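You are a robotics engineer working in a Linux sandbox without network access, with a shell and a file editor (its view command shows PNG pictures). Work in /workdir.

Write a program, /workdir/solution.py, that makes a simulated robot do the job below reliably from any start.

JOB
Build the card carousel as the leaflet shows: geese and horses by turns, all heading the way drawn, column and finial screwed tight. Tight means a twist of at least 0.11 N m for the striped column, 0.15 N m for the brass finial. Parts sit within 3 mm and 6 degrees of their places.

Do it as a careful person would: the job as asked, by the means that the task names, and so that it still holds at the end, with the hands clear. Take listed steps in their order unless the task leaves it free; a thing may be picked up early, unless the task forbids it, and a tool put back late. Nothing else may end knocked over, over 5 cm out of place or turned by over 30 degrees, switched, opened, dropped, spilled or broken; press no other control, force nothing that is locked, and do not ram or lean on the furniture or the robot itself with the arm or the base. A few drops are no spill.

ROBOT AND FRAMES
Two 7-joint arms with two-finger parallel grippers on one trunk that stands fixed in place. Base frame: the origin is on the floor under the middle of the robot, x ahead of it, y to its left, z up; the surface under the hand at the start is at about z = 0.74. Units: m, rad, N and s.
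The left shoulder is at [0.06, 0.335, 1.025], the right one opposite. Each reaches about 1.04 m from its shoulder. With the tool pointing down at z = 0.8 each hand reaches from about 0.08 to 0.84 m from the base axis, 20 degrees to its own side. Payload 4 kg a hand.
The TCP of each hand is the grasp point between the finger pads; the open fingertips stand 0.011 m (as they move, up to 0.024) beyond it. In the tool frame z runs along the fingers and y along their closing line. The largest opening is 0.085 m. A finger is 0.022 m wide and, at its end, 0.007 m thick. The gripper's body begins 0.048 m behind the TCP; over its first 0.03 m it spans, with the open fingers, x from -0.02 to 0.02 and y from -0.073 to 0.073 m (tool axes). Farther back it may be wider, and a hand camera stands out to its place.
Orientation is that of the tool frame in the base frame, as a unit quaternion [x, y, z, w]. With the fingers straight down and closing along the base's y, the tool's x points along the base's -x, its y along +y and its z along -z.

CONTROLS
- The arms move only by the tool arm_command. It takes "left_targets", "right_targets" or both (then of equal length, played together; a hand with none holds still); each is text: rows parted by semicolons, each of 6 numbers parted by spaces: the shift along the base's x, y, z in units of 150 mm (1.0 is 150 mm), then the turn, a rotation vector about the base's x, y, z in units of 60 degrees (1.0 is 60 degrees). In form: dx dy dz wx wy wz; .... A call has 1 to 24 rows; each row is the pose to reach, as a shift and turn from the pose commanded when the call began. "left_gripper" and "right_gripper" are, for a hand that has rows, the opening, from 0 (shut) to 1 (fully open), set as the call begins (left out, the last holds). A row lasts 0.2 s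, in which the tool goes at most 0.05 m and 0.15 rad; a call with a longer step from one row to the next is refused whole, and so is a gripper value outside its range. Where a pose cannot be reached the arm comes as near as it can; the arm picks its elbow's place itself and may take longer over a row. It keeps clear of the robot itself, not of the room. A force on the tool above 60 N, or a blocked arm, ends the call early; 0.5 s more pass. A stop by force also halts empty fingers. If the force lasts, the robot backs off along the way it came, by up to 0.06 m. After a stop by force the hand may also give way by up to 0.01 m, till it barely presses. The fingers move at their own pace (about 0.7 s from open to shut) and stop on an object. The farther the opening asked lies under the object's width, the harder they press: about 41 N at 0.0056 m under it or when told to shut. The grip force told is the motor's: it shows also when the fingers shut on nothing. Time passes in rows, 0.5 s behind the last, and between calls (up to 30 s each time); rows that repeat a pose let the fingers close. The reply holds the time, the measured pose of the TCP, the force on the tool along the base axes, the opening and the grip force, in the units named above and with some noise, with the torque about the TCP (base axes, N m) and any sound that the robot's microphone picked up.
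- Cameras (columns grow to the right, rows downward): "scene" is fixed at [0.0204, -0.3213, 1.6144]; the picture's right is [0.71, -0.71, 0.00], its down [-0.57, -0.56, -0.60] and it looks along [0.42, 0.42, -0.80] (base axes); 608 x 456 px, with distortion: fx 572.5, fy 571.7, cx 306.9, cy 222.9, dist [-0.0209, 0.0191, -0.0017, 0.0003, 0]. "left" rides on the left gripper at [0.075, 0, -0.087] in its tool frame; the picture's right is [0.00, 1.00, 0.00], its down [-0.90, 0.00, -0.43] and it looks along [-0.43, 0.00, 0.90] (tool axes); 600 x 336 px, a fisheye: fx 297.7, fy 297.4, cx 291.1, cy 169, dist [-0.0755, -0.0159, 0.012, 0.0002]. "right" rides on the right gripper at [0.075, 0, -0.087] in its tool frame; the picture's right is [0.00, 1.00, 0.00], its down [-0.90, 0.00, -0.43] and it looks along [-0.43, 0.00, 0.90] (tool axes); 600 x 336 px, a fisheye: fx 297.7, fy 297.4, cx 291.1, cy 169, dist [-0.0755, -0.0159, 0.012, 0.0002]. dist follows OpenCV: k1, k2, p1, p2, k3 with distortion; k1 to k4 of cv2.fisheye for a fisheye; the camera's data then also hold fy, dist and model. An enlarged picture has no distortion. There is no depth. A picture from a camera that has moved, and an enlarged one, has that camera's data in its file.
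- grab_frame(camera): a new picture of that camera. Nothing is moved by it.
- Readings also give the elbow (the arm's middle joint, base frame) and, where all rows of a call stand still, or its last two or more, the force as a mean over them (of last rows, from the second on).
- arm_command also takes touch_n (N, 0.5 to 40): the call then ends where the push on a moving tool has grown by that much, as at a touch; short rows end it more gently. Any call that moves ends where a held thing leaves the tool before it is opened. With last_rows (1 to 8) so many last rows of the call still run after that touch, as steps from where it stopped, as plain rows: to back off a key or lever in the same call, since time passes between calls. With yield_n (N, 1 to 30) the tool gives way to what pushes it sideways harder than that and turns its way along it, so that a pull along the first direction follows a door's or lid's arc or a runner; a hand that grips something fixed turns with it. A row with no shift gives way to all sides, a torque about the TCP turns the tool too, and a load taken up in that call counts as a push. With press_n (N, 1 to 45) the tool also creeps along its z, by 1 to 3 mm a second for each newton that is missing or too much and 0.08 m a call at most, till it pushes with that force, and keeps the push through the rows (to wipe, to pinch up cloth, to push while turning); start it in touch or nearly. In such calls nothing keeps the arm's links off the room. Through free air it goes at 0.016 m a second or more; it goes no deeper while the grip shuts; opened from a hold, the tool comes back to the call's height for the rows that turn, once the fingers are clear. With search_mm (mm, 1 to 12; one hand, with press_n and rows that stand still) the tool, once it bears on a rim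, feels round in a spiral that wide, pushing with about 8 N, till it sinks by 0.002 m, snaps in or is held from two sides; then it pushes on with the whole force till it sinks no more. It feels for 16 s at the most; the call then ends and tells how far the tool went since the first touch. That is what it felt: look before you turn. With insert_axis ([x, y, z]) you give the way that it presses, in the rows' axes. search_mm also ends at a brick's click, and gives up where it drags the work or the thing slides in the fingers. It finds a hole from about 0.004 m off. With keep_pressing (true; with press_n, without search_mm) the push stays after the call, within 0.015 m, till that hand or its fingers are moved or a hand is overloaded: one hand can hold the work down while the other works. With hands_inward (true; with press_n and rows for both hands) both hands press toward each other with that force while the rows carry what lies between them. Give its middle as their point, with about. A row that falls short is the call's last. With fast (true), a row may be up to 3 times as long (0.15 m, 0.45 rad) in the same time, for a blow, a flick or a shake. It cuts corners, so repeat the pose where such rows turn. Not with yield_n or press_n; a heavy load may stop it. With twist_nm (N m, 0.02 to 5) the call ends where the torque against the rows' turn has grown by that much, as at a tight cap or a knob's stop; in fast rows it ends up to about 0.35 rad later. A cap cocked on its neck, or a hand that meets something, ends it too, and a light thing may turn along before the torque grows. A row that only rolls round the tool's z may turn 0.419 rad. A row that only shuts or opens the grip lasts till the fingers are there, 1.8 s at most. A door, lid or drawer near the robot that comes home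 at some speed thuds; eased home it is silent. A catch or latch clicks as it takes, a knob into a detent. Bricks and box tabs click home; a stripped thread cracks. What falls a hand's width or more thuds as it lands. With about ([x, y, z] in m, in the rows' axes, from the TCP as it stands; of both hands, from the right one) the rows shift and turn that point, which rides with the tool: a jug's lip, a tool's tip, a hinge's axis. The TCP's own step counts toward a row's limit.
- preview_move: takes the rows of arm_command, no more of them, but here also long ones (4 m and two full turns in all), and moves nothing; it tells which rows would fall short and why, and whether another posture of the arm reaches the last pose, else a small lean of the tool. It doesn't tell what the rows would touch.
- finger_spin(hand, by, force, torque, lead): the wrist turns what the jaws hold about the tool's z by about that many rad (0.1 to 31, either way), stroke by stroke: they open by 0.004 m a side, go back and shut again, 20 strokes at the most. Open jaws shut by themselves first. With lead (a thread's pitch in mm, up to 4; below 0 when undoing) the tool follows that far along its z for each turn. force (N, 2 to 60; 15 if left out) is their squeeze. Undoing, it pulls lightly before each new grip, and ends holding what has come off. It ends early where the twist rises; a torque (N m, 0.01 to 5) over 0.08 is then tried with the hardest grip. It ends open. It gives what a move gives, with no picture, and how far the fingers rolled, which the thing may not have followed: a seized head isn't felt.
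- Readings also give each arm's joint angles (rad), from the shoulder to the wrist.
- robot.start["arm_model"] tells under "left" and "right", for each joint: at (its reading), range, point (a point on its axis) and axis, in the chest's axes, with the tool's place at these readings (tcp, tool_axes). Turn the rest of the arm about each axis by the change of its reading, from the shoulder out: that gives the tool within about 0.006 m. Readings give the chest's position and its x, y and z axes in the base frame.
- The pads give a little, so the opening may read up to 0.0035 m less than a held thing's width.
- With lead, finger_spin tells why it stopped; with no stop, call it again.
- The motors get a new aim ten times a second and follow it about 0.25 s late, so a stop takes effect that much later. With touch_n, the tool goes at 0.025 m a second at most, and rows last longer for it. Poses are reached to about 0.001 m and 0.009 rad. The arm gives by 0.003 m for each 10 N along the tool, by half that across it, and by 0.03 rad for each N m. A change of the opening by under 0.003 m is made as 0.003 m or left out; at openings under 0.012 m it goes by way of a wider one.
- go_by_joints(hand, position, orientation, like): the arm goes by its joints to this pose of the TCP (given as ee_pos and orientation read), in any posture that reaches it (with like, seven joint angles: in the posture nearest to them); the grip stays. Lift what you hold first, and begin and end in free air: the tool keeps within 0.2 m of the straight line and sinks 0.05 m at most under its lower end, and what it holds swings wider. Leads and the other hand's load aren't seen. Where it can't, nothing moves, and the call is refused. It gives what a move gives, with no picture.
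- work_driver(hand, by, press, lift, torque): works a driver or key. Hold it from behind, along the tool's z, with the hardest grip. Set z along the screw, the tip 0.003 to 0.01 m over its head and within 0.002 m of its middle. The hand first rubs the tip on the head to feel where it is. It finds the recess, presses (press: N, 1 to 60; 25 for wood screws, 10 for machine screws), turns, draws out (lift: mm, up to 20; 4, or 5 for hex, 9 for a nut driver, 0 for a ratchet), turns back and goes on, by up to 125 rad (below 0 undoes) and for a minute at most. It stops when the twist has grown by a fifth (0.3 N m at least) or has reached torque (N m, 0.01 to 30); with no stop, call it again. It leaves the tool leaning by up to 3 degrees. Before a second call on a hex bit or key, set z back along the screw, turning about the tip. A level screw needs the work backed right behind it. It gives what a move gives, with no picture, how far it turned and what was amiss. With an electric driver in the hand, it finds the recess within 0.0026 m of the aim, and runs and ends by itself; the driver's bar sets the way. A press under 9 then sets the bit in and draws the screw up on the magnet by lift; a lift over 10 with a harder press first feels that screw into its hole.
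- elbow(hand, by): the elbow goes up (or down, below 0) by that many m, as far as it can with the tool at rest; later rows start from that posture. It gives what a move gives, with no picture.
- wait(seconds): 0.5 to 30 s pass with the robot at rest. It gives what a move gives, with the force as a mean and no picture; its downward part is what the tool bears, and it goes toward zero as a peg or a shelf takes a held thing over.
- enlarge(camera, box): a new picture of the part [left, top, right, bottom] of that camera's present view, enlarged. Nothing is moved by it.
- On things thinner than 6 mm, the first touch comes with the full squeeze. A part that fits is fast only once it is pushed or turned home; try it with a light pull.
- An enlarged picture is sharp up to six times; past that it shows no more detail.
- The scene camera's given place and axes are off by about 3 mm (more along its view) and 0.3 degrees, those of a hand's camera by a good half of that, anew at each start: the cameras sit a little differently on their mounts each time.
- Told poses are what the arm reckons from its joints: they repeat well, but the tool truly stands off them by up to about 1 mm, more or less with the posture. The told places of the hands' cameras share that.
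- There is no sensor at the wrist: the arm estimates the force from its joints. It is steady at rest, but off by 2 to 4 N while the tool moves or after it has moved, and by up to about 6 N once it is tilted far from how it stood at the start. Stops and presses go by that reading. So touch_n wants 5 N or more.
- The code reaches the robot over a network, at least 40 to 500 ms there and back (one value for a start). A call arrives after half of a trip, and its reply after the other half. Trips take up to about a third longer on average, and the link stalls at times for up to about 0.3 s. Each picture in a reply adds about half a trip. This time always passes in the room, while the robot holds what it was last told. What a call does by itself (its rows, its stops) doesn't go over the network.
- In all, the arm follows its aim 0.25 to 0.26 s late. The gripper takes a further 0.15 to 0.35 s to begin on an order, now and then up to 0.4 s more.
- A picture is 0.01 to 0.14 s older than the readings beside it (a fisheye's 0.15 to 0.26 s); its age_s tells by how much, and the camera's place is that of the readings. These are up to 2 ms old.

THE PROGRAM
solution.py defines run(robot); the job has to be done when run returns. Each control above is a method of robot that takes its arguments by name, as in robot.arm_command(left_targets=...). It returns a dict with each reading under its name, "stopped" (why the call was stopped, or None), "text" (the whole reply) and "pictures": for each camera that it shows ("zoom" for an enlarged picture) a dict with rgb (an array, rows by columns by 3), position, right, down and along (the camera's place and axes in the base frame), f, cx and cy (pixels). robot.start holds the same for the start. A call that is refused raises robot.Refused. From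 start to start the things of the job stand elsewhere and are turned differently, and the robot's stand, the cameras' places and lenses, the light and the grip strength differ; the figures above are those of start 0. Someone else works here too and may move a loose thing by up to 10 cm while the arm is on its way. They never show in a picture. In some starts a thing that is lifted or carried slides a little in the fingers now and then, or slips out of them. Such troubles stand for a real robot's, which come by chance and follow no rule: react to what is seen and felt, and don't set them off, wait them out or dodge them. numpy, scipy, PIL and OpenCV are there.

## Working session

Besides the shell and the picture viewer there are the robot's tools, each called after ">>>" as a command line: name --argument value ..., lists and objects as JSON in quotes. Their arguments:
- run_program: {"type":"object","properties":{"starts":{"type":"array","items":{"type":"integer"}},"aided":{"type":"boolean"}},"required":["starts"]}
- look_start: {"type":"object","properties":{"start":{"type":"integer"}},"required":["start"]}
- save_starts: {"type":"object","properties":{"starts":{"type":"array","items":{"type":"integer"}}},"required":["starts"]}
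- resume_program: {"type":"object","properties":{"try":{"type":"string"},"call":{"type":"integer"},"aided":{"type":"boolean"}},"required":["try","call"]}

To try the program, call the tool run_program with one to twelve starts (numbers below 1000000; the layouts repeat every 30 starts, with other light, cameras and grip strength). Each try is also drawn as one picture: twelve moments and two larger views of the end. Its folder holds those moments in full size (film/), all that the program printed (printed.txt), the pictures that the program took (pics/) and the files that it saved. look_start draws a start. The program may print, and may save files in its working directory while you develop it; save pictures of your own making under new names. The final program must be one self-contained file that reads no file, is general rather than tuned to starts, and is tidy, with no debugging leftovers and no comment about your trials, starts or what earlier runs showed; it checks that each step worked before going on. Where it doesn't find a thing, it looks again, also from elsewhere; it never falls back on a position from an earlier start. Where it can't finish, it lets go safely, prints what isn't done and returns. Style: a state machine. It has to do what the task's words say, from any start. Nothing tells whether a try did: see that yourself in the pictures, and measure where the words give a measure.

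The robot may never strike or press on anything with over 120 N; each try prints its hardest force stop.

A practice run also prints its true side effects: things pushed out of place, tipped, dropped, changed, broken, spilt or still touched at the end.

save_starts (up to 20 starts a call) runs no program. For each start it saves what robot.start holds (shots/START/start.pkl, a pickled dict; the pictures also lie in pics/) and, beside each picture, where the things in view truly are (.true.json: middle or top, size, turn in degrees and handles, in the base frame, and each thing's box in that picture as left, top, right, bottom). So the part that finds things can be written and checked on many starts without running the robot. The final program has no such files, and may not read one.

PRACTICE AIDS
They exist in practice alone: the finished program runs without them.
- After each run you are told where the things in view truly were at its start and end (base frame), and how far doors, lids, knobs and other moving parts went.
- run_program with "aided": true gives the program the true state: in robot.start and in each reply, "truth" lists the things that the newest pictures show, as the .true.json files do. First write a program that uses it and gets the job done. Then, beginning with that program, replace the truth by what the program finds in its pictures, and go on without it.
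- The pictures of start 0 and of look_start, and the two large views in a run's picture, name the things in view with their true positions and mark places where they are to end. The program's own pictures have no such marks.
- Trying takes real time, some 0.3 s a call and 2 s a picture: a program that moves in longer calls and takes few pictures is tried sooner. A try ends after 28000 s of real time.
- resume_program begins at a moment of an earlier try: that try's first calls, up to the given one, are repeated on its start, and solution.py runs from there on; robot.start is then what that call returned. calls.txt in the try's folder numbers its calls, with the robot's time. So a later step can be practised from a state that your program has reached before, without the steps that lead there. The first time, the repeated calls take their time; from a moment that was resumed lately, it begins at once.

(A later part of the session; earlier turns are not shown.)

```bash
cd /workdir; cat src/15_survey.py src/20_shapes.py src/25_kinds.py
```

```text
# ---------------------------------------------------------------- the survey

WORK_AREA = ((0.13, 0.97), (-0.60, 0.56))
CELL = 2 * MM
PLAIN_TINTS = [(0.07, -0.02), (0.16, -0.165), (-0.35, -0.05)]  # of paper, table and base


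def above(value, limit, softness=0.05):
    return np.clip(0.5 + (value - limit) / (2 * softness), 0, 1)


def tints(rgb):
    """Lightness, and red and blue against green, all as logarithms."""
    logs = np.log(rgb + 5)
    return logs.mean(-1), logs[..., 0] - logs[..., 1], logs[..., 2] - logs[..., 1]


def colour_cast(views):
    """A camera's colour cast: the shift that lays the tints of paper, table and base on ones that it often sees."""
    rgb = np.concatenate([v.rgb[(unhidden(v) > 0) & (np.abs(v.rgb.max(2) - 165) < 85)] for v in views])
    bins = np.arange(-1.005, 1, 0.01)
    often = np.log1p(cv2.GaussianBlur(np.histogram2d(*tints(rgb)[1:], [bins, bins])[0], (0, 0), 1))
    casts = grid(0.01, 0.2 * EX, 0.2 * EY)[:, :2]
    return casts[sum(often[tuple(np.digitize(casts + tint, bins).T - 1)] for tint in PLAIN_TINTS).argmax()]


def unhidden(view):
    """1 where a whole picture shows the room, 0 at the open fingers and the dark border."""
    down, across = np.indices(view.rgb.shape[:2]) - view.middle[::-1, None, None]
    fingers = (down > 0.1 * view.f) & (np.abs(across) > 0.27 * view.f)
    return (~fingers & (np.hypot(across, down) < 0.9 * view.f)).astype(np.float32)


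def colour_layers(view, cast):
    """For each colour of the kit, how far each pixel shows it."""
    light, red, blue = tints(view.rgb)
    red, blue = red - cast[0], blue - cast[1]
    lit = above(view.rgb.max(2), 30, 10) * unhidden(view)
    green = above(-red, 0.12) * above(-blue, -0.1) * above(blue, -0.25) * lit
    mat_light = np.median(light[green > 0.5]) if (green > 0.5).any() else 0.0
    layers = {
        "green": green,
        "mint": green * above(light - mat_light - 2.5 * (red + 0.23), 0.38, 0.12),
        "blue": above(blue, 0.12) * above(blue - red, 0.2),
        "red": above(red, 0.42, 0.1) * above(blue, -0.02),
        "pink": above(red, 0.16) * above(blue, -0.08),
        "white": above(-np.abs(red), -0.14) * above(-np.abs(blue), -0.13),
        "wood": above(red, 0.02) * above(-blue, 0.1),
        "yellow": above(red, -0.02) * above(-blue, 0.2) * above(-blue - red, 0.02),
        "gold": above(red, -0.02) * above(-blue, 0.4, 0.12) * above(-blue - red, 0.15),
    }
    return {"any": unhidden(view), **{name: (layer * lit).astype(np.float32) for name, layer in layers.items()}}


def any_of(layers, colours):
    return np.minimum(sum(layers[colour] for colour in colours.split()), 1)


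class Patch:
    """Points of a part, of which at least a share show one of some colours (or, if not wanted, none of them)."""

    def __init__(self, colours, points, share=1.0, wanted=True):
        self.colours, self.points = colours, np.atleast_2d(points)
        self.share, self.wanted = share, wanted

    def merit(self, share):
        """From the share of its points that show the colours."""
        return 0.02 + 0.98 * np.minimum((share if self.wanted else 1 - share) / self.share, 1)


class Survey:
    """Whole pictures from several places, laid together over the work area at any height."""

    def __init__(self, views, casts):
        self.views = views
        self.layers = [colour_layers(view, cast) for view, cast in zip(views, casts)]
        self.coarse = [np.arange(low, high, 4 * CELL) for low, high in WORK_AREA]
        self.size = tuple(4 * len(axis) for axis in self.coarse)
        self.corner = np.array([low for low, _ in WORK_AREA]) - 1.5 * CELL
        self.maps = {}

    def level(self, colours, z):
        """A map over x and y of how far these colours are seen at a height."""
        step = int(round((z - MAT_Z) / (4 * MM)))
        if (colours, step) not in self.maps:
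            x, y = np.meshgrid(*self.coarse, indexing="ij")
            plane = np.stack([x, y, np.full_like(x, MAT_Z + step * 4 * MM)], -1)
            shown, seen = np.zeros((2,) + self.size, np.float32)
            for view, layers in zip(self.views, self.layers):
                at = cv2.resize(view.project(plane).astype(np.float32), self.size[::-1])
                shown += cv2.remap(any_of(layers, colours), at, None, cv2.INTER_LINEAR)
                seen += cv2.remap(layers["any"], at, None, cv2.INTER_LINEAR)
            self.maps[colours, step] = (255 * shown / np.maximum(seen, 1)).astype(np.uint8)
        return self.maps[colours, step]

    def match(self, patches, pose):
        """A map of how well the patches fit, for every shift of the pose in x and y."""
        total = np.ones(self.size, np.float32)
        for patch in patches:
            shown, seen = np.zeros((2,) + self.size, np.uint16)
            for point in pose.point(patch.points):
                offsets = np.round(point[:2] / CELL).astype(int)
                to = tuple(slice(max(-k, 0), n - max(k, 0)) for k, n in zip(offsets, self.size))
                source = tuple(slice(max(k, 0), n - max(-k, 0)) for k, n in zip(offsets, self.size))
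                shown[to] += self.level(patch.colours, point[2])[source]
                seen[to] += self.level("any", point[2])[source]
            total *= patch.merit(shown / np.maximum(seen, np.float32(0.6 * 255 * len(patch.points))))
        return total

    def search(self, patches, attitudes, allowed=None, count=1, apart=30 * MM):
        """The best places of a part as (merit, pose), best first.

        attitudes are poses over the origin; allowed tells of points whether the part may be there.
        """
        best, which = np.zeros(self.size, np.float32), np.zeros(self.size, int)
        for k, attitude in enumerate(attitudes):
            merit = cv2.GaussianBlur(self.match(patches, attitude), (0, 0), 0.7)
            which[merit > best] = k
            best = np.maximum(best, merit)
        places = np.dstack([*(np.indices(self.size) * CELL + self.corner[:, None, None]), np.zeros(self.size)])
        if allowed:
            best[~allowed(places)] = 0
        found = []
        for _ in range(count):
            cell = np.unravel_index(best.argmax(), self.size)
            found.append((best[cell], attitudes[which[cell]].shifted(places[cell])))
            cv2.circle(best, (int(cell[1]), int(cell[0])), int(apart / CELL), 0, -1)
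        return found




# ---------------------------------------------------------------- the parts' shapes
# A part's origin is the middle of its foot, and its z points up as it is mounted.

def base_shape(eye):
    return circle(BASE_HEIGHT - BASE_BEVEL, BASE_RADIUS, 120)


def shaft_shape(eye):
    """The tip of the spindle or of the column's rod, with the origin at its end."""
    return np.concatenate([circle(-SHAFT_BEVEL, SHAFT_RADIUS, 20), flanks(eye, SHAFT_RADIUS, -10 * MM, -2 * MM, 8)])


def washer_shape(eye):
    return np.concatenate([circle(WASHER_HEIGHT, WASHER_RADIUS, 40), circle(WASHER_HEIGHT, BORE_RADIUS, 16)])


def slot_shape(eye):
    """A slot in the deck, in the frame of the figure that stands in it."""
    corners = np.array([(1, 1), (-1, 1), (-1, -1), (1, -1), (1, 1)]) * [SLOT_LENGTH / 2, SLOT_WIDTH / 2]
    return polygon(np.column_stack([corners, np.full(5, TAB_LENGTH)]), 2 * MM)


# The figures' seats in the deck's frame: they head anticlockwise, as seen from above.
SEATS = [Pose(SLOT_CIRCLE * heading(a) + (DECK_HEIGHT - TAB_LENGTH) * EZ).spun(a + np.pi / 2) for a in degrees(0, 360, 60)]


def disc_shape(eye):
    """The deck without its slots."""
    hub_top = DECK_HEIGHT + DECK_HUB_HEIGHT
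    return np.concatenate([circle(DECK_HEIGHT, DECK_RADIUS, 70), circle(hub_top, DECK_HUB_RADIUS, 24)])


deck_shape = joined(disc_shape, *[moved(slot_shape, seat) for seat in SEATS])


def column_shape(eye):
    tip = COLUMN_HEIGHT + ROD_LENGTH - SHAFT_BEVEL
    hidden = np.clip(-COLUMN_RADIUS * steepness(eye, COLUMN_HEIGHT), 0, 40 * MM)
    return np.concatenate([rim(eye, 0, COLUMN_RADIUS, 12, -1), flanks(eye, COLUMN_RADIUS, 0, COLUMN_HEIGHT, 16),
                           rim(eye, COLUMN_HEIGHT, COLUMN_RADIUS, 12), rim(eye, tip, SHAFT_RADIUS, 6),
                           flanks(eye, SHAFT_RADIUS, COLUMN_HEIGHT + hidden + 2 * MM, tip - MM, 10)])


def canopy_shape(eye):
    return np.concatenate([circle(CANOPY_RIM, CANOPY_RADIUS, 70), circle(CANOPY_HEIGHT, CANOPY_HUB_RADIUS, 24),
                           circle(CANOPY_HEIGHT, BORE_RADIUS, 12)])


def socket_shape(eye):
    """The finial's top with the hole for the flag, with the origin in the hole's mouth."""
    return np.concatenate([circle(0, FINIAL_TOP_RADIUS, 20), circle(0, FINIAL_BORE, 16)])


def finial_shape(eye):
    top_seen = steepness(eye, FINIAL_HEIGHT) > 0.3
    return np.concatenate([rim(eye, 0, FINIAL_RADIUS, 14, -1), flanks(eye, FINIAL_RADIUS, 0, FINIAL_WAIST, 6),
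                           flanks(eye, FINIAL_RADIUS, FINIAL_WAIST, FINIAL_HEIGHT, 6, FINIAL_RADIUS - FINIAL_TOP_RADIUS),
                           rim(eye, FINIAL_HEIGHT, FINIAL_TOP_RADIUS, 10),
                           circle(FINIAL_HEIGHT, FINIAL_BORE, 12)[:12 * top_seen]])


def in_plane(*corners):
    """Points in the plane of a flat part, from millimetres along its x and z."""
    return np.array([(x, 0, z) for x, z in corners]) * MM


def card(corners, thickness=FIGURE_THICKNESS, spacing=2.5 * MM):
    """The shape of a flat piece; its edge runs anticlockwise through the corners, seen from -y."""
    edge = polygon(corners, spacing)

    def shape(eye):
        edge_seen = dot(np.cross(edge[:, 1], -EY), eye - edge[:, 0]) > 0
        return np.concatenate([placed(edge[edge_seen | (side * eye[1] > thickness / 2)], Pose(side * thickness / 2 * EY))
                               for side in (-1, 1)])
    return shape


LOWER_POLE = in_plane((11, 9.6), (11, 14.6), (3.5, 14.6), (3.5, 37))
lower_pole_shape = joined(card(LOWER_POLE, spacing=1.5 * MM), card(LOWER_POLE[::-1] * [-1, 1, 1], spacing=1.5 * MM))
upper_pole_shape = card(in_plane((3.5, 59), (3.5, 101.6), (-3.5, 101.6), (-3.5, 59)))
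GOOSE_BODY = in_plane((-23, 58.6), (-19, 49.6), (-18.7, 46.6), (-16, 41.6), (-10, 38.6), (-2.5, 37.2), (5, 38.6),
                      (11, 42.1), (13.2, 47.1), (12.3, 50.6), (15, 57.6), (14.7, 65.1), (17.2, 66.6), (23, 67.4),
                      (16.5, 71.1), (13, 73), (9.5, 71.6), (8.2, 67.6), (8.5, 58.6), (7, 54.9), (4, 56.4), (-3, 57.2),
                      (-10, 56.3), (-16, 52.9), (-23, 58.6))
HORSE_BODY = in_plane((-20.7, 42.4), (-16, 48.1), (-14, 44.6), (-20.3, 29.6), (-18.7, 27.6), (-13, 35.6), (-10.5, 42.9),
                      (-2, 41.3), (8, 43.1), (14, 40.1), (13.3, 31.9), (15.2, 30.3), (17, 31.6), (17.8, 41.1),
                      (12.5, 45.2), (13, 48.6), (12.7, 51.6), (15.2, 59.8), (20.7, 57.9), (23.3, 61.1), (21.5, 64.4),
                      (13.3, 69.3), (9.7, 74.1), (9.2, 67.1), (7.3, 64.6), (4.5, 56.3), (-2, 57.2), (-9, 56.3),
                      (-14.5, 53.6), (-17.5, 53.4), (-22.5, 44.4), (-20.7, 42.4))


def tab_shape(eye):
    """The foot of a figure, seen edge on."""
    side = np.sign(eye[0])
    tip = millimetres((5.5, -1.5, 2.5), (5.5, -0.6, 0), (5.5, 0.6, 0), (5.5, 1.5, 2.5)) * [side, 1, 1]
    tip[[0, 3], 0] = 7 * MM * side
    sides = [line(millimetres(11 * side, y, 9.6), millimetres(11 * side, y, 14.6), 5) for y in (-1.6, 1.6)]
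    return np.concatenate([polygon(tip, 0.4 * MM)] + sides)


def beyond_tab(eye):
    """Where the sides of a figure seen edge on would run on, past its tab."""
    x = 5.5 * np.sign(eye[0])
    return np.concatenate([line(millimetres(x, y, -1), millimetres(x, y, -5), 5) for y in (-1.5, 1.5)])


def flag_shape(eye):
    pennant = card(in_plane((2.5, 22.5), (25.5, 30.5), (2.5, 38.5)), 1.5 * MM, 2 * MM)
    return np.concatenate([flanks(eye, FLAG_RADIUS, 13 * MM, FLAG_LENGTH - 2 * MM, 14), pennant(eye),
                           facing_arc(eye, FLAG_LENGTH - MM, FLAG_RADIUS, 8, far=eye[2] > FLAG_LENGTH)])


def flag_foot_shape(eye):
    return np.concatenate([flanks(eye, FLAG_RADIUS, 2 * MM, 20 * MM, 10), facing_arc(eye, MM, FLAG_RADIUS, 12)])


def beyond_flag_foot(eye):
    return flanks(eye, FLAG_RADIUS, -6 * MM, -2 * MM, 5)


# ---------------------------------------------------------------- the kinds of parts

class Prism:
    """A solid along z: a rectangle with these half sides, widened all round by the radius."""

    def __init__(self, low, high, radius=0.0, half=(0, 0), x=0.0):
        self.low, self.high, self.radius, self.half, self.x = low, high, radius, np.array(half), x

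    def distance(self, points):
        """How far points lie outside it."""
        x, y, z = points.T
        x, y = np.maximum(np.abs(x - self.x) - self.half[0], 0), np.maximum(np.abs(y) - self.half[1], 0)
        beside = np.maximum(np.sqrt(x * x + y * y) - self.radius, 0)
        beyond = np.maximum(np.maximum(self.low - z, z - self.high), 0)
        return np.sqrt(beside * beside + beyond * beyond)

    def surface(self, spacing=12 * MM):
        corners = np.array([(1, 1, 0), (-1, 1, 0), (-1, -1, 0), (1, -1, 0), (1, 1, 0)]) * np.append(self.half, 0)
        rim = (ring(0, self.radius, max(8, int(6 * self.radius / spacing))) if self.radius
               else np.concatenate([corners[1:], polygon(corners, spacing)[:, 0]]))
        levels = np.linspace(self.low, self.high, int((self.high - self.low) / (1.5 * spacing)) + 2)
        return np.concatenate([rim + [self.x, 0, z] for z in levels])


def ring(z, radius, count):
    return circle(z, radius, count)[:, 0]


def rings(count, *levels):
    """Points on circles about z, each given in millimetres as its height and radius."""
    return np.concatenate([ring(z * MM, radius * MM, count) for z, radius in levels])


def on_axis(*heights):
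    return np.outer(heights, EZ) * MM


def fingertip_reach(opening):
    """How far the fingertips stand beyond the TCP; they swing out on a link as they shut."""
    return np.sqrt(57.5 ** 2 - (opening / MM / 2 - 5.5) ** 2) * MM - 33 * MM


@dataclass
class Grip:
    """A way to hold a part."""
    tool: Pose  # in the part's frame
    width: float
    dislike: float = 0.0

    @property
    def opening(self):
        """Of the fingers before they shut, and after they let go."""
        return self.width + (14 * MM if self.width < 10 * MM else 12 * MM)


def grips(width, lowest, inset, tilts, yaws=range(0, 360, 15), x=0.0):
    """Grips on a thing this wide with no finger lower than lowest.

    The tool's axis meets the upright through x at inset behind the fingertips. The first tilt is liked best.
    """
    choices = []
    for tilt in np.array(tilts) * DEG:
        z = lowest + inset * np.cos(tilt) + FINGER_WIDTH / 2 * abs(np.sin(tilt))
        back = Pose((inset - fingertip_reach(width)) * EZ)
        choices += [Grip(Pose([x, 0, z], tool_axes(yaw * DEG, tilt)) @ back, width, 0.7 * abs(tilt - tilts[0] * DEG))
                    for yaw in yaws]
    return choices


LAID = Pose(R=turn(90 * DEG * EY))  # a round part on its side, with its top towards x


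def lying_grips(radius, along, depth, dislike=0.0):
    """Grips on a round part that lies on its side: upright ones, and such that can stand it up.

    The fingers reach below its axis by the depth.
    """
    return [Grip(LAID.inverse() @ grip.tool.turned(roll * EX, np.zeros(3)), grip.width,
                 dislike + 0.3 * grip.dislike + 1.5 * abs(roll))
            for yaw, tilts in ((0, (-45, -55, -35, -20, 0, 15, 30)), (180, (0, -30, -15, 20)))
            for grip in grips(2 * radius, -depth, 0.7 * depth, tilts, (yaw,), along)
            for roll in degrees(-20, 21, 10)]


@dataclass(eq=False)
class Kind:
    """What is known of a part before it is seen."""
    name: str
    shape: Callable
    patches: list                       # its colours
    solids: list                        # its bulk
    seat: float                         # the height of its foot in the carousel
    rests: tuple = (MAT_Z,)             # heights at which its foot may be found
    period: float = 0.0                 # the turn after which it looks alike; 0 if it is round
    width: float = 0.0                  # between the fingers
    grips: list = field(default_factory=list)
    lying_grips: list = field(default_factory=list)
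    socket: Callable = None             # the shape of what it is put on or in, with the origin at the mouth
    mouth: float = 0.0                  # the height of that mouth
    foot: Callable = None               # for a slim part, the shape of the end that goes in
    beyond_foot: Callable = None
    twist: float = 0.0                  # the least twist that counts as tight, in N m

    def __post_init__(self):
        self.surface = np.concatenate([solid.surface() for solid in self.solids])
        self.thread = THREAD_LENGTH if self.twist else 0.0
        self.height = self.surface[:, 2].max()
        self.middle = self.height / 2 * EZ
        self.size = np.linalg.norm(self.surface - self.middle, axis=1).max()
        self.radius = np.linalg.norm(self.surface[:, :2], axis=1).max()

    def standing(self, step):
        """The ways in which it may stand over the origin, by steps of turn."""
        return [Pose(z * EZ).spun(yaw) for z in self.rests for yaw in np.arange(0, self.period or step, step)]

    def lying(self, step, floors=((MAT_Z + TABLE_Z) / 2,)):
        """The ways in which it may lie with its middle over the origin."""
        return [Pose((z + self.width / 2) * EZ).spun(yaw) @ LAID @ Pose(-self.middle)
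                for z in floors for yaw in np.arange(0, 2 * np.pi, step) if self.lying_grips]


def figure(name, body, colour, points):
    patches = [Patch(colour, points, 0.7), Patch("gold yellow", on_axis(24, 32, 68, 80, 94), 0.6),
               Patch("wood", millimetres((12, 6, 10), (-12, 6, 10), (12, -6, 10), (-12, -6, 10))),
               Patch("white pink", in_plane((-12, 68), (-14, 80), (14, 86)), wanted=False),
               Patch("white pink wood", rings(8, (30, 30)), 0.8, wanted=False)]
    solids = [Prism(0, TAB_LENGTH + FIGURE_HEIGHT, half=millimetres(3.5, 1.5)),
              Prism(27 * MM, 74 * MM, half=millimetres(23, 1.5))]
    return Kind(name, joined(lower_pole_shape, upper_pole_shape, card(body)), patches, solids, DECK_TOP - TAB_LENGTH,
                rests=(HOLDER_TOP - TAB_LENGTH,), period=2 * np.pi, width=FIGURE_THICKNESS,
                grips=grips(FIGURE_THICKNESS, 76 * MM, 17 * MM, (30, 20, 25, 35), (0, 180)),
                socket=raised(slot_shape, -TAB_LENGTH), mouth=DECK_TOP, foot=tab_shape, beyond_foot=beyond_tab)


BASE = Kind(
    "base", base_shape,
    [Patch("mint", np.concatenate([rings(16, (20, 70)), rings(4, (20, 35))])),
     Patch("mint", rings(16, (20, 83)), wanted=False), Patch("gold yellow", on_axis(35, 45, 55), 0.6)],
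    [Prism(0, BASE_HEIGHT, BASE_RADIUS), Prism(BASE_HEIGHT, BASE_HEIGHT + SPINDLE_LENGTH, SHAFT_RADIUS)], MAT_Z)

WASHER = Kind(
    "washer", washer_shape,
    [Patch("blue", rings(8, (4, 11))), Patch("blue", rings(8, (4, 22)), wanted=False)],
    [Prism(0, WASHER_HEIGHT, WASHER_RADIUS)], BASE_TOP, rests=(MAT_Z + 8 * MM, MAT_Z),
    width=2 * WASHER_RADIUS, grips=grips(2 * WASHER_RADIUS, 0.3 * MM, 0, (0,)), socket=shaft_shape, mouth=SPINDLE_TOP)

DECK = Kind(
    "deck", deck_shape,
    [Patch("yellow", np.concatenate([rings(16, (10, 64)), rings(6, (10, 32))])),
     Patch("yellow", rings(16, (10, 78)), wanted=False)],
    [Prism(0, DECK_HEIGHT, DECK_RADIUS), Prism(DECK_HEIGHT, DECK_HEIGHT + DECK_HUB_HEIGHT, DECK_HUB_RADIUS)],
    BASE_TOP + WASHER_HEIGHT, period=60 * DEG, width=2 * DECK_HUB_RADIUS,
    grips=grips(2 * DECK_HUB_RADIUS, DECK_HEIGHT + 2 * MM, 6 * MM, (0, -10, -20)), socket=shaft_shape, mouth=SPINDLE_TOP)

COLUMN = Kind(
    "column", column_shape,
    [Patch("red pink white", rings(4, (5, 8), (26, 8), (51, 8), (76, 8))),
     Patch("red", rings(5, (11, 7), (41, 7), (71, 7)), 0.3), Patch("gold", on_axis(92, 99, 106, 113, 120, 127), 0.6),
     Patch("red pink", np.concatenate([rings(4, (21, 32), (61, 32)), on_axis(-14, 99, 107)]), wanted=False)],
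    [Prism(0, COLUMN_HEIGHT, COLUMN_RADIUS), Prism(COLUMN_HEIGHT, COLUMN_HEIGHT + ROD_LENGTH, SHAFT_RADIUS)],
    COLUMN_TOP - COLUMN_HEIGHT, width=2 * COLUMN_RADIUS,
    grips=grips(2 * COLUMN_RADIUS, COLUMN_HEIGHT - 11 * MM, 0, (0,)),
    lying_grips=(lying_grips(COLUMN_RADIUS, 58 * MM, 13 * MM) + lying_grips(COLUMN_RADIUS, 58 * MM, 9 * MM, 0.3)
                 + lying_grips(SHAFT_RADIUS, COLUMN_HEIGHT + 27 * MM, 11 * MM, 0.8)),
    socket=shaft_shape, mouth=SPINDLE_TOP, twist=0.11)

GOOSE = figure("goose", GOOSE_BODY, "white", in_plane((-15, 46), (-8, 41), (5, 43), (8, 50), (11.5, 62), (12, 70)))
HORSE = figure("horse", HORSE_BODY, "pink", in_plane((-10, 50), (-2, 46), (7, 49), (11, 60), (17, 63), (-15, 36)))

CANOPY = Kind(
    "canopy", canopy_shape,
    [Patch("red pink white", np.concatenate([rings(16, (9, 72)), rings(7, (23, 40))])),
     Patch("red", rings(19, (14, 60)), 0.4), Patch("red", rings(19, (6, 86)), wanted=False),
     Patch("yellow", rings(4, (48, 8)), 0.6)],
    [Prism(0, 12 * MM, CANOPY_RADIUS), Prism(12 * MM, 22 * MM, 62 * MM), Prism(22 * MM, 32 * MM, 40 * MM),
     Prism(32 * MM, CANOPY_HEIGHT, CANOPY_HUB_RADIUS)],
    CANOPY_TOP - CANOPY_HEIGHT, width=2 * CANOPY_HUB_RADIUS,
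    grips=grips(2 * CANOPY_HUB_RADIUS, CANOPY_HEIGHT - CANOPY_HUB_HEIGHT + 1 * MM, 6 * MM, (0, -10, -20)),
    socket=shaft_shape, mouth=ROD_TOP)

FINIAL = Kind(
    "finial", finial_shape,
    [Patch("gold yellow", np.concatenate([rings(6, (7, 7)), rings(3, (21, 4))])), Patch("gold", rings(6, (9, 6)), 0.5),
     Patch("yellow wood", rings(10, (7, 21)), wanted=False)],
    [Prism(0, FINIAL_WAIST, FINIAL_RADIUS), Prism(FINIAL_WAIST, FINIAL_HEIGHT, FINIAL_TOP_RADIUS)],
    CANOPY_TOP, width=2 * FINIAL_RADIUS, grips=grips(2 * FINIAL_RADIUS, 2 * MM, 0, (0,)),
    socket=shaft_shape, mouth=ROD_TOP, twist=0.15)

FLAG = Kind(
    "flag", flag_shape,
    [Patch("blue", in_plane((6, 28), (6, 33), (12, 30.5)), 0.5), Patch("wood", on_axis(18, 26, 34, 42, 50), 0.6),
     Patch("wood", rings(6, (11, 8))), Patch("wood blue", rings(8, (11, 26)), 0.8, wanted=False)],
    [Prism(0, FLAG_LENGTH, FLAG_RADIUS), Prism(22 * MM, 39 * MM, half=millimetres(12, 1), x=14 * MM)],
    FINIAL_TOP - FLAG_DEPTH, period=2 * np.pi, width=2 * FLAG_RADIUS,
    grips=grips(2 * FLAG_RADIUS, 36 * MM, 12 * MM, (20, 10, 30), (0, 180)),
    socket=socket_shape, mouth=FINIAL_TOP, foot=flag_foot_shape, beyond_foot=beyond_flag_foot)

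FIGURES = (GOOSE, HORSE)
STEPS = [WASHER, DECK, COLUMN] + 3 * [GOOSE] + 3 * [HORSE] + [CANOPY, FINIAL, FLAG]
```

```bash
cd /workdir; cat src/30_hand.py src/35_room.py src/40_plan.py
```

```text
# ---------------------------------------------------------------- the hands

def finger_surfaces(opening):
    """Points on each of the two fingers, in the tool's axes."""
    heights = np.arange(0, 50, 7) * MM
    thickness = np.interp(heights, millimetres(0, 15, 22, 45), millimetres(7, 8, 15, 28))
    half_width = np.interp(heights, millimetres(25, 60), millimetres(11, 20))
    finger = np.array([(x * half, opening / 2 + y, fingertip_reach(opening) - height)
                       for height, thick, half in zip(heights, thickness, half_width)
                       for x in np.linspace(-1, 1, 5) for y in (0, thick)])
    return finger, finger * [1, -1, 1]


def hand_solids(opening):
    """A gripper behind its fingers, its camera and its wrist, in the tool's axes."""
    links = [Prism(z, z, half=(15 * MM, shut + (73 * MM - shut) * opening / FULL_OPENING))
             for z, shut in millimetres((-37, 40), (-48, 50), (-62, 62), (-78, 62))]
    return links + [Prism(-78 * MM, -37 * MM, half=millimetres(20, 38)), Prism(-200 * MM, -78 * MM, 45 * MM),
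                    Prism(-130 * MM, -78 * MM, half=millimetres(28, 25), x=72 * MM), Prism(-360 * MM, -200 * MM, 60 * MM)]


@lru_cache(maxsize=64)
def hand_surface(opening):
    return np.concatenate([*finger_surfaces(opening),
                           *(solid.surface(np.clip(-solid.high / 8, 8 * MM, 25 * MM)) for solid in hand_solids(opening))])


def lean_and_spin(pose):
    """A tool's axes as its yaw with the fingers down, and the level rotation vector that then leans it."""
    leaning = turn_onto(-EZ, pose.R[:, 2])
    return turn_vector(leaning), bearing(leaning.T @ pose.R[:, 1]) - np.pi / 2


def thinned(way, step, angle):
    """Of stacked poses close together, those after the first that lie about a step or an angle apart."""
    strides = np.maximum(np.linalg.norm(np.diff(way.p, axis=0), axis=1) / step, turn_between(way[1:], way[:-1]) / angle)
    covered = np.cumsum(strides)
    marks = np.linspace(0, covered[-1], int(covered[-1]) + 2)[1:-1]
    return [way[k + 1] for k in np.searchsorted(covered, marks)] + [way[-1]]


class Link:
    """The robot and its newest readings."""

    def __init__(self, robot):
        self.robot = robot
        self.readings = robot.start

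    def call(self, control, **arguments):
        try:
            reply = getattr(self.robot, control)(**arguments)
        except self.robot.Refused as refusal:
            raise Trouble(f"{control} was refused: {refusal}") from None
        if "t" in reply:
            self.readings = reply
        return reply


class Hand:
    """One arm, its gripper and its camera."""

    def __init__(self, link, side):
        self.link, self.side = link, side
        self.sense = 1 if side == "left" else -1
        self.lens = link.robot.start["pictures"][side]
        self.mount_error = np.zeros(6)
        self.cast = np.zeros(2)
        self.astray = False  # whether it has fallen short of its commanded pose
        self.rest = Pose([0.38, 0.56 * self.sense, 1.05], tool_axes(170 * DEG * self.sense))

    def reading(self, name):
        return np.array(self.link.readings[f"{self.side}_{name}"])

    @property
    def pose(self):
        return Pose(self.reading("ee_pos"), Rotation.from_quat(self.reading("orientation")).as_matrix())

    @property
    def width(self):
        return float(self.reading("width"))

    def posture(self, pose):
        """With the elbow up: the arm's stretch, and the wrist's swivel, bend and roll at this pose."""
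        z = pose.R[..., 2]
        span = pose.p - WRIST_TO_TCP * z - SHOULDER[self.side]
        stretch, side = np.linalg.norm(span, axis=-1), unit(np.cross(EZ, span))
        cosine = np.clip((UPPER_ARM ** 2 + stretch ** 2 - FOREARM ** 2) / (2 * UPPER_ARM * stretch), -1, 1)[..., None]
        forearm = unit(span - UPPER_ARM * (cosine * unit(span) + np.sqrt(1 - cosine ** 2) * np.cross(unit(span), side)))
        hinge = unit(np.cross(forearm, z))
        return (stretch, angle_about(forearm, side, hinge), np.arccos(dot(forearm, z)),
                angle_about(z, hinge, -pose.R[..., 1]))

    def strain(self, pose):
        """How awkward a pose is for the arm; up to 1 it is likely to be reached."""
        stretch, swivel, bend, roll = self.posture(pose)
        return np.max(np.abs([(stretch - 0.5) / 0.22, swivel / 2.0, (bend - 1.1) / 0.85, roll / 3.3]), axis=0)

    def effort(self, pose):
        """The cost of a pose in a plan; it grows with the strain, and as the wrist nears the trunk."""
        strain, wrist = self.strain(pose), pose.p - WRIST_TO_TCP * pose.R[..., 2]
        off_trunk = np.hypot(np.maximum(wrist[..., 0], 0), np.maximum(self.sense * wrist[..., 1] + 0.05, 0))
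        return np.where(strain > 1, np.inf, strain ** 4 + 15 * np.maximum(0.3 - off_trunk, 0))

    def way(self, start, goal, bow=np.zeros(3), straighten=0.0):
        """Stacked poses from the start to the goal, turning the way round that the wrist allows.

        Midway they lie off the straight line by the bow, and lose that share of their lean.
        """
        share = np.linspace(0, 1, 400)[:, None]
        bulge = np.sin(np.pi * share)
        (lean, spin), (last_lean, last_spin) = lean_and_spin(start), lean_and_spin(goal)
        leans = turns((lean + share * (last_lean - lean)) * (1 - straighten * bulge))
        for swing in sorted(wrap(last_spin - spin) + 2 * np.pi * np.array([-1, 0, 1]), key=abs)[:2]:
            way = Pose(start.p + share * (goal.p - start.p) + bulge * bow,
                       leans @ turns((spin + share * swing) * EZ) @ tool_axes(0))
            rolls = np.unwrap(np.append(self.sense * self.reading("joint angles")[6], self.posture(way)[3]))
            if abs(rolls[-1]) < np.pi + (0.3 if abs(swing) < 20 * DEG else 0):
                break
        return way

    def rows(self, poses):
        """The shifts and turns that lead from the present pose to each of these."""
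        here = self.pose
        return [np.append(pose.p - here.p, turn_vector(pose.R @ here.R.T)) for pose in poses]

    def targets(self, rows):
        units = np.repeat([0.15, 60 * DEG], 3)
        return {f"{self.side}_targets": ";".join(" ".join(f"{v:.6f}" for v in row / units) for row in rows)}

    def can_follow(self, *ways):
        """Asks the robot whether the arm gets along these ways, one after the other."""
        poses = [pose for way in ways for pose in thinned(way, 0.06, 0.25)]
        ends = np.unique(np.linspace(0, len(poses) - 1, 24).round().astype(int))
        reply = self.link.call("preview_move", **self.targets(self.rows([poses[k] for k in ends])))
        return "fall short" not in reply["text"]

    def reaches(self, pose, *onward):
        """Whether the arm gets to this pose, and from there straight to the onward ones."""
        legs = [self.way(a, b) for a, b in zip((pose, *onward), onward)]
        return any(self.can_follow(self.way(self.pose, pose, straighten=share), *legs) for share in (0, 1))

    def send(self, rows, **options):
        """Rows of shifts and turns from the pose last commanded; returns why they were stopped, if they were."""
        reply = self.link.call("arm_command", **self.targets(rows), **options)
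        self.astray = self.astray or "out of reach" in reply["text"]
        return reply["stopped"]

    def follow(self, way, step=0.04):
        poses = thinned(way, step, 0.12) + [way[-1]]
        for k in range(0, len(poses), 24):
            stopped = self.send(self.rows(poses[k:k + 24]))
            if stopped or self.astray:
                raise Trouble(f"the {self.side} arm did not get through: {stopped or 'out of reach'}")

    def move(self, goal):
        self.follow(self.way(self.pose, goal))

    def settle(self):
        """Brings the commanded pose back to where the arm is, after it fell short."""
        if self.astray:
            self.astray = False
            self.link.call("go_by_joints", hand=self.side, position=self.reading("ee_pos").tolist(),
                           orientation=self.reading("orientation").tolist(), like=self.reading("joint angles").tolist())

    def shift(self, by, step=0.02, **options):
        """A straight move from the pose last commanded; returns why it was stopped, if it was."""
        count = int(np.linalg.norm(by) / step) + 1
        for rows in np.array_split(np.tile(np.append(by / count, np.zeros(3)), (count, 1)), -(-count // 24)):
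            stopped = self.send(np.cumsum(rows, axis=0), **options)
            if stopped:
                return stopped
        return None

    def roll(self, angle, step, **options):
        """Turns the tool about the upright; returns why it was stopped, if it was."""
        angles = np.linspace(0, angle, int(abs(angle) / step) + 2)
        return self.send([np.append(np.zeros(5), a) for a in (*angles, angle)], **options)

    def grip(self, opening):
        self.send([np.zeros(6)], **{f"{self.side}_gripper": float(np.clip(opening / FULL_OPENING, 0, 1))})

    def glance(self):
        """A whole picture."""
        return View(self.link.call("grab_frame", camera=self.side)["pictures"][self.side], self.mount_error)

    def look(self, point, radius):
        """An enlarged picture of what lies within the radius about the point, without the fingers."""
        local = (self.pose @ CAMERA).inverse().point(point)
        middle = self.lens["f"] * through_fisheye(local, self.lens["dist"]) + [self.lens["cx"], self.lens["cy"]]
        size = np.array(self.lens["rgb"].shape[1::-1])
        widest = (0.9 * self.lens["f"] - abs(middle[0] - self.lens["cx"])) / np.sqrt(2)
        half = max(min(self.lens["f"] * np.arctan(radius / np.linalg.norm(local)), size.min() / 2, widest), 45)
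        middle = np.clip(middle, half, size - half)
        box = [int(round(v)) for v in (*(middle - half), *(middle + half))]
        view = View(self.link.call("enlarge", camera=self.side, box=box)["pictures"]["zoom"], self.mount_error)
        for finger in finger_surfaces(self.width):
            view.blind(view.tool.point(finger))
        return view

    def calibrate(self, views, shape, poses, height):
        """Finds how the camera truly sits on its mount, from views of a round part that stands at this height.

        poses are that part's poses as fitted in each view; returns its true pose.
        """
        edges = [Edges(v, seen_outline(shape, p, v), 3) for v, p in zip(views, poses)]
        start = Pose(at_height(np.mean([p.p for p in poses], 0), height))
        spread = np.array([2 * MM] * 3 + [0.12 * DEG] * 3 + [10 * MM, 10 * MM, 0.1 * MM, 0.03 * DEG, 0.03 * DEG, 0])

        def misfits(values):
            pose = start.nudged(values[6:] * spread[6:])
            for view in views:
                view.set_mount(values[:6] * spread[:6])
            return np.concatenate([e.misfit(v, seen_outline(shape, pose, v)) for v, e in zip(views, edges)])

        values = least_squares(lambda x: np.append(np.arctan(misfits(x) / 3), x), np.zeros(12)).x
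        if np.percentile(np.abs(misfits(values)), 85) > 2.5:
            raise Trouble(f"the {self.side} camera's views of the base do not agree")
        self.mount_error = values[:6] * spread[:6]
        return start.nudged(values[6:] * spread[6:])


# ---------------------------------------------------------------- the room

def on_sheet(*places):
    """Points of the leaflet, from millimetres to the right of its middle and up from its foot."""
    return np.array([(up * np.sin(LEAFLET_LEAN), -right, up * np.cos(LEAFLET_LEAN)) for right, up in places]) * MM


def sectors(first):
    """Points in every other sector of the striped disc that the leaflet shows."""
    return on_sheet(*[(127 + 24 * np.cos(a), 50 + 24 * np.sin(a)) for a in degrees(first, 360, 60)])


def mat_border(margin):
    """Points along the mat's long sides and along its ends, outside it by the margin."""
    x, y = MAT_HALF + margin
    return (np.concatenate([line((s * x, -y, 0), (s * x, y, 0), 10)[:, 0] for s in (-1, 1)]),
            np.concatenate([line((-x, s * y, 0), (x, s * y, 0), 6)[:, 0] for s in (-1, 1)]))


MAT_PATCHES = ([Patch("green", points, 0.9) for points in mat_border(-6 * MM)]
               + [Patch("green", points, wanted=False) for points in mat_border(6 * MM)])
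LEAFLET_PATCHES = [Patch("red", sectors(15), 0.8), Patch("white wood", sectors(45), 0.8),
                   Patch("red pink", on_sheet((-24, 59), (51, 152)), 0.6),
                   Patch("yellow green", on_sheet((-24, 30), (-151, 115), (-50, 115), (51, 115)), 0.7),
                   Patch("white wood", on_sheet(*[(right, up) for right in (-195, -108, 30, 190) for up in (16, 90)]))]
LEAFLET = Prism(0, LEAFLET_LENGTH, half=(30 * MM, LEAFLET_HALF_WIDTH), x=30 * MM)
SHEET = Pose(R=turn(LEAFLET_LEAN * EY))
FAR = 50 * MM
HOLDER = Prism(0, 13 * MM, 11 * MM)
BESIDE_THE_MAT = [(Pose(side * (MAT_HALF[1] + 0.37) * EY), Prism(0, 0.12, half=(0.4, 0.3))) for side in (-1, 1)]


@dataclass(eq=False)
class Part:
    kind: Kind
    pose: Pose = None  # None while it has not been seen
    mounted: bool = False

    @property
    def middle(self):
        return self.pose.point(self.kind.middle)

    @property
    def top(self):
        return self.pose.point(self.kind.surface)[:, 2].max()

    @property
    def lying(self):
        return self.pose.lean > 45 * DEG


class Room:
    """Where everything is thought to be."""

    def __init__(self):
        self.parts = [Part(BASE, mounted=True)] + [Part(kind) for kind in STEPS]
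        self.mat = self.leaflet = None
        self.carousel = Pose()  # on its axis at z = 0, turned as the deck is
        self.holders = []
        self.false_finds = []

    def mounted(self, *kinds):
        return [part for part in self.parts if part.mounted and (part.kind in kinds or not kinds)]

    def loose(self, kind):
        return [part for part in self.parts if part.kind is kind and not part.mounted]

    def add_to_carousel(self, part, pose):
        part.pose, part.mounted = pose, True
        if part.kind is DECK:
            self.carousel = Pose(self.carousel.p, pose.R)

    def move_carousel(self, pose):
        for part in self.mounted():
            part.pose = pose @ self.carousel.inverse() @ (part.pose or Pose(part.kind.seat * EZ))
        self.carousel = pose

    def on_mat(self, points, margin=0.0):
        return (np.abs(self.mat.inverse().point(points)[..., :2]) < MAT_HALF + margin).all(-1)

    def over_floor(self, points):
        """The least height of the points above mat and table."""
        return (points[..., 2] - np.where(self.on_mat(points, 4 * MM), MAT_Z, TABLE_Z)).min()

    def gap(self, points, without=()):
        """The least distance of the points from everything that stands on the table, up to FAR."""
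        if self.mat is None:
            return FAR
        points = points[points[:, 2] < TABLE_Z + LEAFLET_LENGTH + FAR]
        low, high = points.min(0, initial=np.inf) - FAR, points.max(0, initial=-np.inf) + FAR
        solids = [(self.leaflet @ SHEET, LEAFLET)] + [(self.mat @ pose, solid) for pose, solid in BESIDE_THE_MAT]
        solids += [(holder, HOLDER) for holder in self.holders if HOLDER_TOP > low[2]]
        for part in self.parts:
            if part.pose and part not in without and (np.maximum(low - part.middle, part.middle - high) < part.kind.size).all():
                solids += [(part.pose, solid) for solid in part.kind.solids]
        return min(solid.distance((points - pose.p) @ pose.R).min(initial=FAR) for pose, solid in solids)

    def read(self, survey, in_hand):
        """Takes from a survey where the mat, the leaflet, the carousel and the loose parts are."""
        def best(name, patches, attitudes, allowed=None):
            merit, pose = survey.search(patches, attitudes, allowed)[0]
            if merit < 0.05:
                raise Trouble(f"the {name} is not in sight")
            return pose

        if self.mat is None:
            mat = best("mat", MAT_PATCHES, [Pose(MAT_Z * EZ).spun(a) for a in degrees(-12, 13, 1)])
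            self.leaflet = best("leaflet", LEAFLET_PATCHES, [Pose(TABLE_Z * EZ).spun(a) for a in degrees(-20, 21, 1)])
            self.mat = mat
        widest = self.widest()
        axis = best("carousel", widest.patches, [Pose(widest.seat * EZ)], self.on_mat)
        self.move_carousel(Pose(at_height(axis.p, 0), self.carousel.R))
        for kind in dict.fromkeys(STEPS):
            parts = [part for part in self.loose(kind) if part is not in_hand]
            if parts:
                found = survey.search(kind.patches, kind.standing(10 * DEG) + kind.lying(8 * DEG),
                                      lambda points: self.may_lie(kind, points), len(parts))
                for part, (merit, pose) in zip(parts, found):
                    part.pose = pose if merit > 0.01 else None
        if not self.holders:
            self.holders = [Pose(at_height(part.pose.p, MAT_Z)) for part in self.parts
                            if part.pose and part.kind in (WASHER, GOOSE, HORSE, FLAG)]

    def may_lie(self, kind, points):
        """Whether a loose part can be at these points: near the mat, before the leaflet and off the carousel."""
        on_sheet_plan = self.leaflet.inverse().point(points)
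        allowed = (np.abs(self.mat.inverse().point(points)[..., :2]) < MAT_HALF + [0.2, 0.06]).all(-1)
        allowed &= (on_sheet_plan[..., 0] < 0) | (np.abs(on_sheet_plan[..., 1]) > LEAFLET_HALF_WIDTH)
        taken = [(self.carousel.p, BASE_RADIUS)] + [(p, 12 * MM) for other, p in self.false_finds if other is kind]
        for middle, radius in taken:
            allowed &= np.linalg.norm(points[..., :2] - middle[:2], axis=-1) > radius
        return allowed

    def carousel_shape(self):
        """The outlines of what is seen of the carousel from above, in its own frame."""
        widest, last = self.widest(), [part.kind for part in self.mounted() if part.kind not in FIGURES][-1]
        shapes = [raised(disc_shape if kind is DECK else kind.shape, kind.seat) for kind in {widest, last}]
        if widest is DECK:
            shapes += [moved(lower_pole_shape if k in self.riders() else slot_shape, Pose(DECK.seat * EZ) @ seat)
                       for k, seat in enumerate(SEATS)]
        return joined(*shapes)

    def widest(self):
        """The kind of the uppermost disc of the carousel."""
        return self.mounted(BASE, DECK, CANOPY)[-1].kind

    def riders(self):
        """The kinds of the mounted figures, by the numbers of their seats."""
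        return {round(bearing(self.carousel.inverse().point(part.pose.p)) / DECK.period) % len(SEATS): part.kind
                for part in self.mounted(*FIGURES)}

    def seats(self, kind):
        """The places in the carousel for the next part of this kind, each with a cost."""
        if kind not in FIGURES:
            on_axis_at = Pose(at_height(self.carousel.p, kind.seat))
            return [(0.1 * abs(a) if kind is FLAG else 0.0, on_axis_at.spun(self.mat.yaw - np.pi / 2 + a))
                    for a in degrees(-180, 180, 15)]
        taken = self.riders()
        return [(0.0, self.carousel.shifted(DECK.seat * EZ) @ seat) for k, seat in enumerate(SEATS)
                if k not in taken and all((other is kind) == ((k - j) % 2 == 0) for j, other in taken.items())]

    def free_spots(self, part, room):
        """Points on the mat with this much room round them, the nearest to the carousel first."""
        around = np.concatenate([on_axis(5), ring(5 * MM, room - 20 * MM, 16)])
        spots = [p for p in self.mat.point(grid(30 * MM, 0.12 * EX, 0.33 * EY)) if self.gap(p + around, [part]) > 20 * MM]
        return sorted(spots, key=lambda p: level_distance(p, self.carousel.p))


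# ---------------------------------------------------------------- plans

def cheapest(options, further_cost):
    """Of options (cost, ...), the one whose cost plus its further cost is least; None if none is possible."""
    least, choice = np.inf, None
    for cost, *option in sorted(options, key=lambda option: option[0]):
        if cost >= least:
            break
        cost += further_cost(*option)
        if cost < least:
            least, choice = cost, (cost, *option)
    return choice


def tightness(gap, least, easy):
    """The cost of passing something at this distance."""
    return np.inf if gap < least else 2 * max(0.0, (easy - gap) / (easy - least)) ** 2


def turn_between(a, b):
    return np.arccos(np.clip(((a.R * b.R).sum((-1, -2)) - 1) / 2, -1, 1))


def detour(hand, pose):
    return 0.5 * np.linalg.norm(pose.p - hand.pose.p, axis=-1) + 0.04 * turn_between(pose, hand.pose)


@dataclass
class Load:
    """A part in a hand."""
    hand: Hand
    part: Part
    grip: Grip
    source: Pose  # where it was taken from

    def pose(self, tool=None):
        """Where the part is, or would be with the tool at this pose."""
        return (tool or self.hand.pose) @ self.grip.tool.inverse()

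    def place_at(self, pose, tool=None):
        """Notes that the part is at this pose."""
        self.grip = Grip(pose.inverse() @ (tool or self.hand.pose), self.grip.width)


class Planner:
    """Chooses hands, grips, places and viewpoints that the arms reach with room to spare."""

    def __init__(self, room):
        self.room = room

    def access(self, part, pose, grip):
        """The cost of bringing an open hand down to a part at this pose, and away again."""
        on_axis_of_carousel = level_distance(pose.p, self.room.carousel.p) < 10 * MM
        without = [part] + (self.room.mounted() if on_axis_of_carousel else [])
        points = (pose @ grip.tool).point(hand_surface(grip.opening))
        if self.room.over_floor(points) < 0:
            return np.inf
        return tightness(min(self.room.gap(points + rise * EZ, without) for rise in (0, 0.03, 0.06)), 2 * MM, 14 * MM)

    def place(self, hand, part, grip, places):
        """The best of the places (cost, pose) for a part that is held like this, as (cost, pose)."""
        tools = Pose.stack([pose for _, pose in places]) @ grip.tool
        rise = np.clip(part.kind.mouth + 40 * MM - places[0][1].p[2], 0.1 if part.kind in FIGURES else 0.05, 0.1)
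        effort = np.maximum(hand.effort(tools), hand.effort(tools.shifted(rise * EZ)))
        return cheapest([(cost + e, pose) for (cost, pose), e in zip(places, effort)],
                        lambda pose: self.access(part, pose, grip))

    def transfer(self, hands, part, places):
        """The best way to take a part to one of the places, as (cost, hand, grip); None if there is none."""
        def further_cost(hand, grip):
            cost = self.access(part, part.pose, grip)
            place = cost < np.inf and self.place(hand, part, grip, places)
            return cost + place[0] if place else np.inf

        choices = part.kind.lying_grips if part.lying else part.kind.grips
        tools = Pose.stack([part.pose @ grip.tool for grip in choices])
        options = []
        for hand in hands:
            costs = np.maximum(hand.effort(tools), hand.effort(tools.shifted(0.08 * EZ))) + 0.3 * detour(hand, tools)
            options += [(cost + grip.dislike, hand, grip) for cost, grip in zip(costs, choices)]
        return cheapest(options, further_cost) if places else None

    def way_stations(self, hands, part):
        """Places on the mat for a part that cannot go to its seat in one grip: upright, or else laid handily."""
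        if part.kind.foot:
            return []
        places = [(0.02 * k, Pose(spot).spun(yaw)) for k, spot in enumerate(self.room.free_spots(part, 45 * MM)[:14])
                  for yaw in degrees(0, 360, 20)]
        if part.lying:
            steep = LAID.inverse() @ Pose(part.kind.middle[2] * EX, tool_axes(0, -45 * DEG))
            for spot in self.room.free_spots(part, part.kind.size + 20 * MM)[:8]:
                for pose in part.kind.lying(30 * DEG, (MAT_Z,)):
                    pose = pose.shifted(at_height(spot, 0))
                    places.append((2.5 + min(hand.effort(pose @ steep) for hand in hands), pose))
        return places

    def viewpoint(self, hands, target, size, part=None, yaws=degrees(0, 360, 15), tilts=(-15, 0, 12, 25)):
        """The best hand and pose from which to look at the target point, as (cost, hand, pose)."""
        def further_cost(hand, pose):
            sight_line = line((pose @ CAMERA).p, target, 24)[:-2, 0]
            in_the_way = part and self.room.gap(sight_line, [part]) < 8 * MM
            return (tightness(self.room.gap(pose.point(hand_surface(hand.width))), 15 * MM, 30 * MM)
                    + (1.0 if in_the_way else 0.0))

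        sight = CAMERA.R @ unit([0, -0.14, 1])
        poses = [Pose(target, tool_axes(yaw, tilt * DEG)) @ Pose(-CAMERA.p - (size + 0.16 + farther) * sight)
                 for yaw in yaws for tilt in tilts for farther in (0, 0.05)]
        stacked = Pose.stack(poses)
        costs = 2 * np.linalg.norm(stacked.p - target, axis=1)
        if part:
            _, across, along = np.abs((stacked.R @ sight) @ part.pose.R).T
            costs += 6 * np.maximum(0, along - np.cos(28 * DEG)) ** 0.5
            if part.kind.period == 2 * np.pi:
                costs += 4 * np.maximum(0, 0.6 - across)
        return cheapest([(cost, hand, pose) for hand in hands
                         for cost, pose in zip(costs + hand.effort(stacked) + detour(hand, stacked), poses)], further_cost)

    def sighting(self, load, axes, target):
        """A pose from which the target point is seen past the load, with these axes if that can be."""
        ahead, aside = (0.03, 0.45) if load.part.kind.radius > 40 * MM else (-0.12, 0.25)
        points = self.hand_and_load(load.hand, load)
        poses = [Pose(target, axes).spun(yaw) @ Pose(-CAMERA.p - distance * sight) for yaw in degrees(-90, 91, 30)
                 for sight in unit([(ahead, aside, 1), (ahead, -aside, 1)]) for distance in np.arange(0.13, 0.36, 0.015)]
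        stacked = Pose.stack(poses)
        costs = (load.hand.effort(stacked) + 0.3 * detour(load.hand, stacked) + 1.5 * turn_between(stacked, Pose(R=axes))
                 + 8 * np.linalg.norm((stacked @ CAMERA).p - target, axis=1))
        return cheapest(zip(costs, poses),
                        lambda pose: tightness(self.room.gap(pose.point(points), [load.part]), 18 * MM, 25 * MM))

    @staticmethod
    def hand_and_load(hand, load):
        points = hand_surface(hand.width)
        return np.concatenate([points, load.pose(Pose()).point(load.part.kind.surface)]) if load and load.hand is hand else points

    def route(self, hand, load, goal):
        """Up, across and down to the goal, as low as is clear."""
        start, points = hand.pose, self.hand_and_load(hand, load)
        for rise in np.arange(0, 0.3, 0.02):
            first, last = (Pose(at_height(p.p, max(p.p[2], min(start.p[2], goal.p[2]) + rise)), p.R) for p in (start, goal))
            if all(self.room.gap(pose.point(points), [load.part] if load else []) > 14 * MM
                   and pose.point(points)[:, 2].min() > MAT_Z + 10 * MM for pose in hand.path(first, last, 0.02)):
                legs = [start, first, last, goal]
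                return [b for a, b in zip(legs, legs[1:]) if b is last or np.linalg.norm(b.p - a.p) > 1e-4]
        raise Trouble(f"no clear way for the {hand.side} hand")
```

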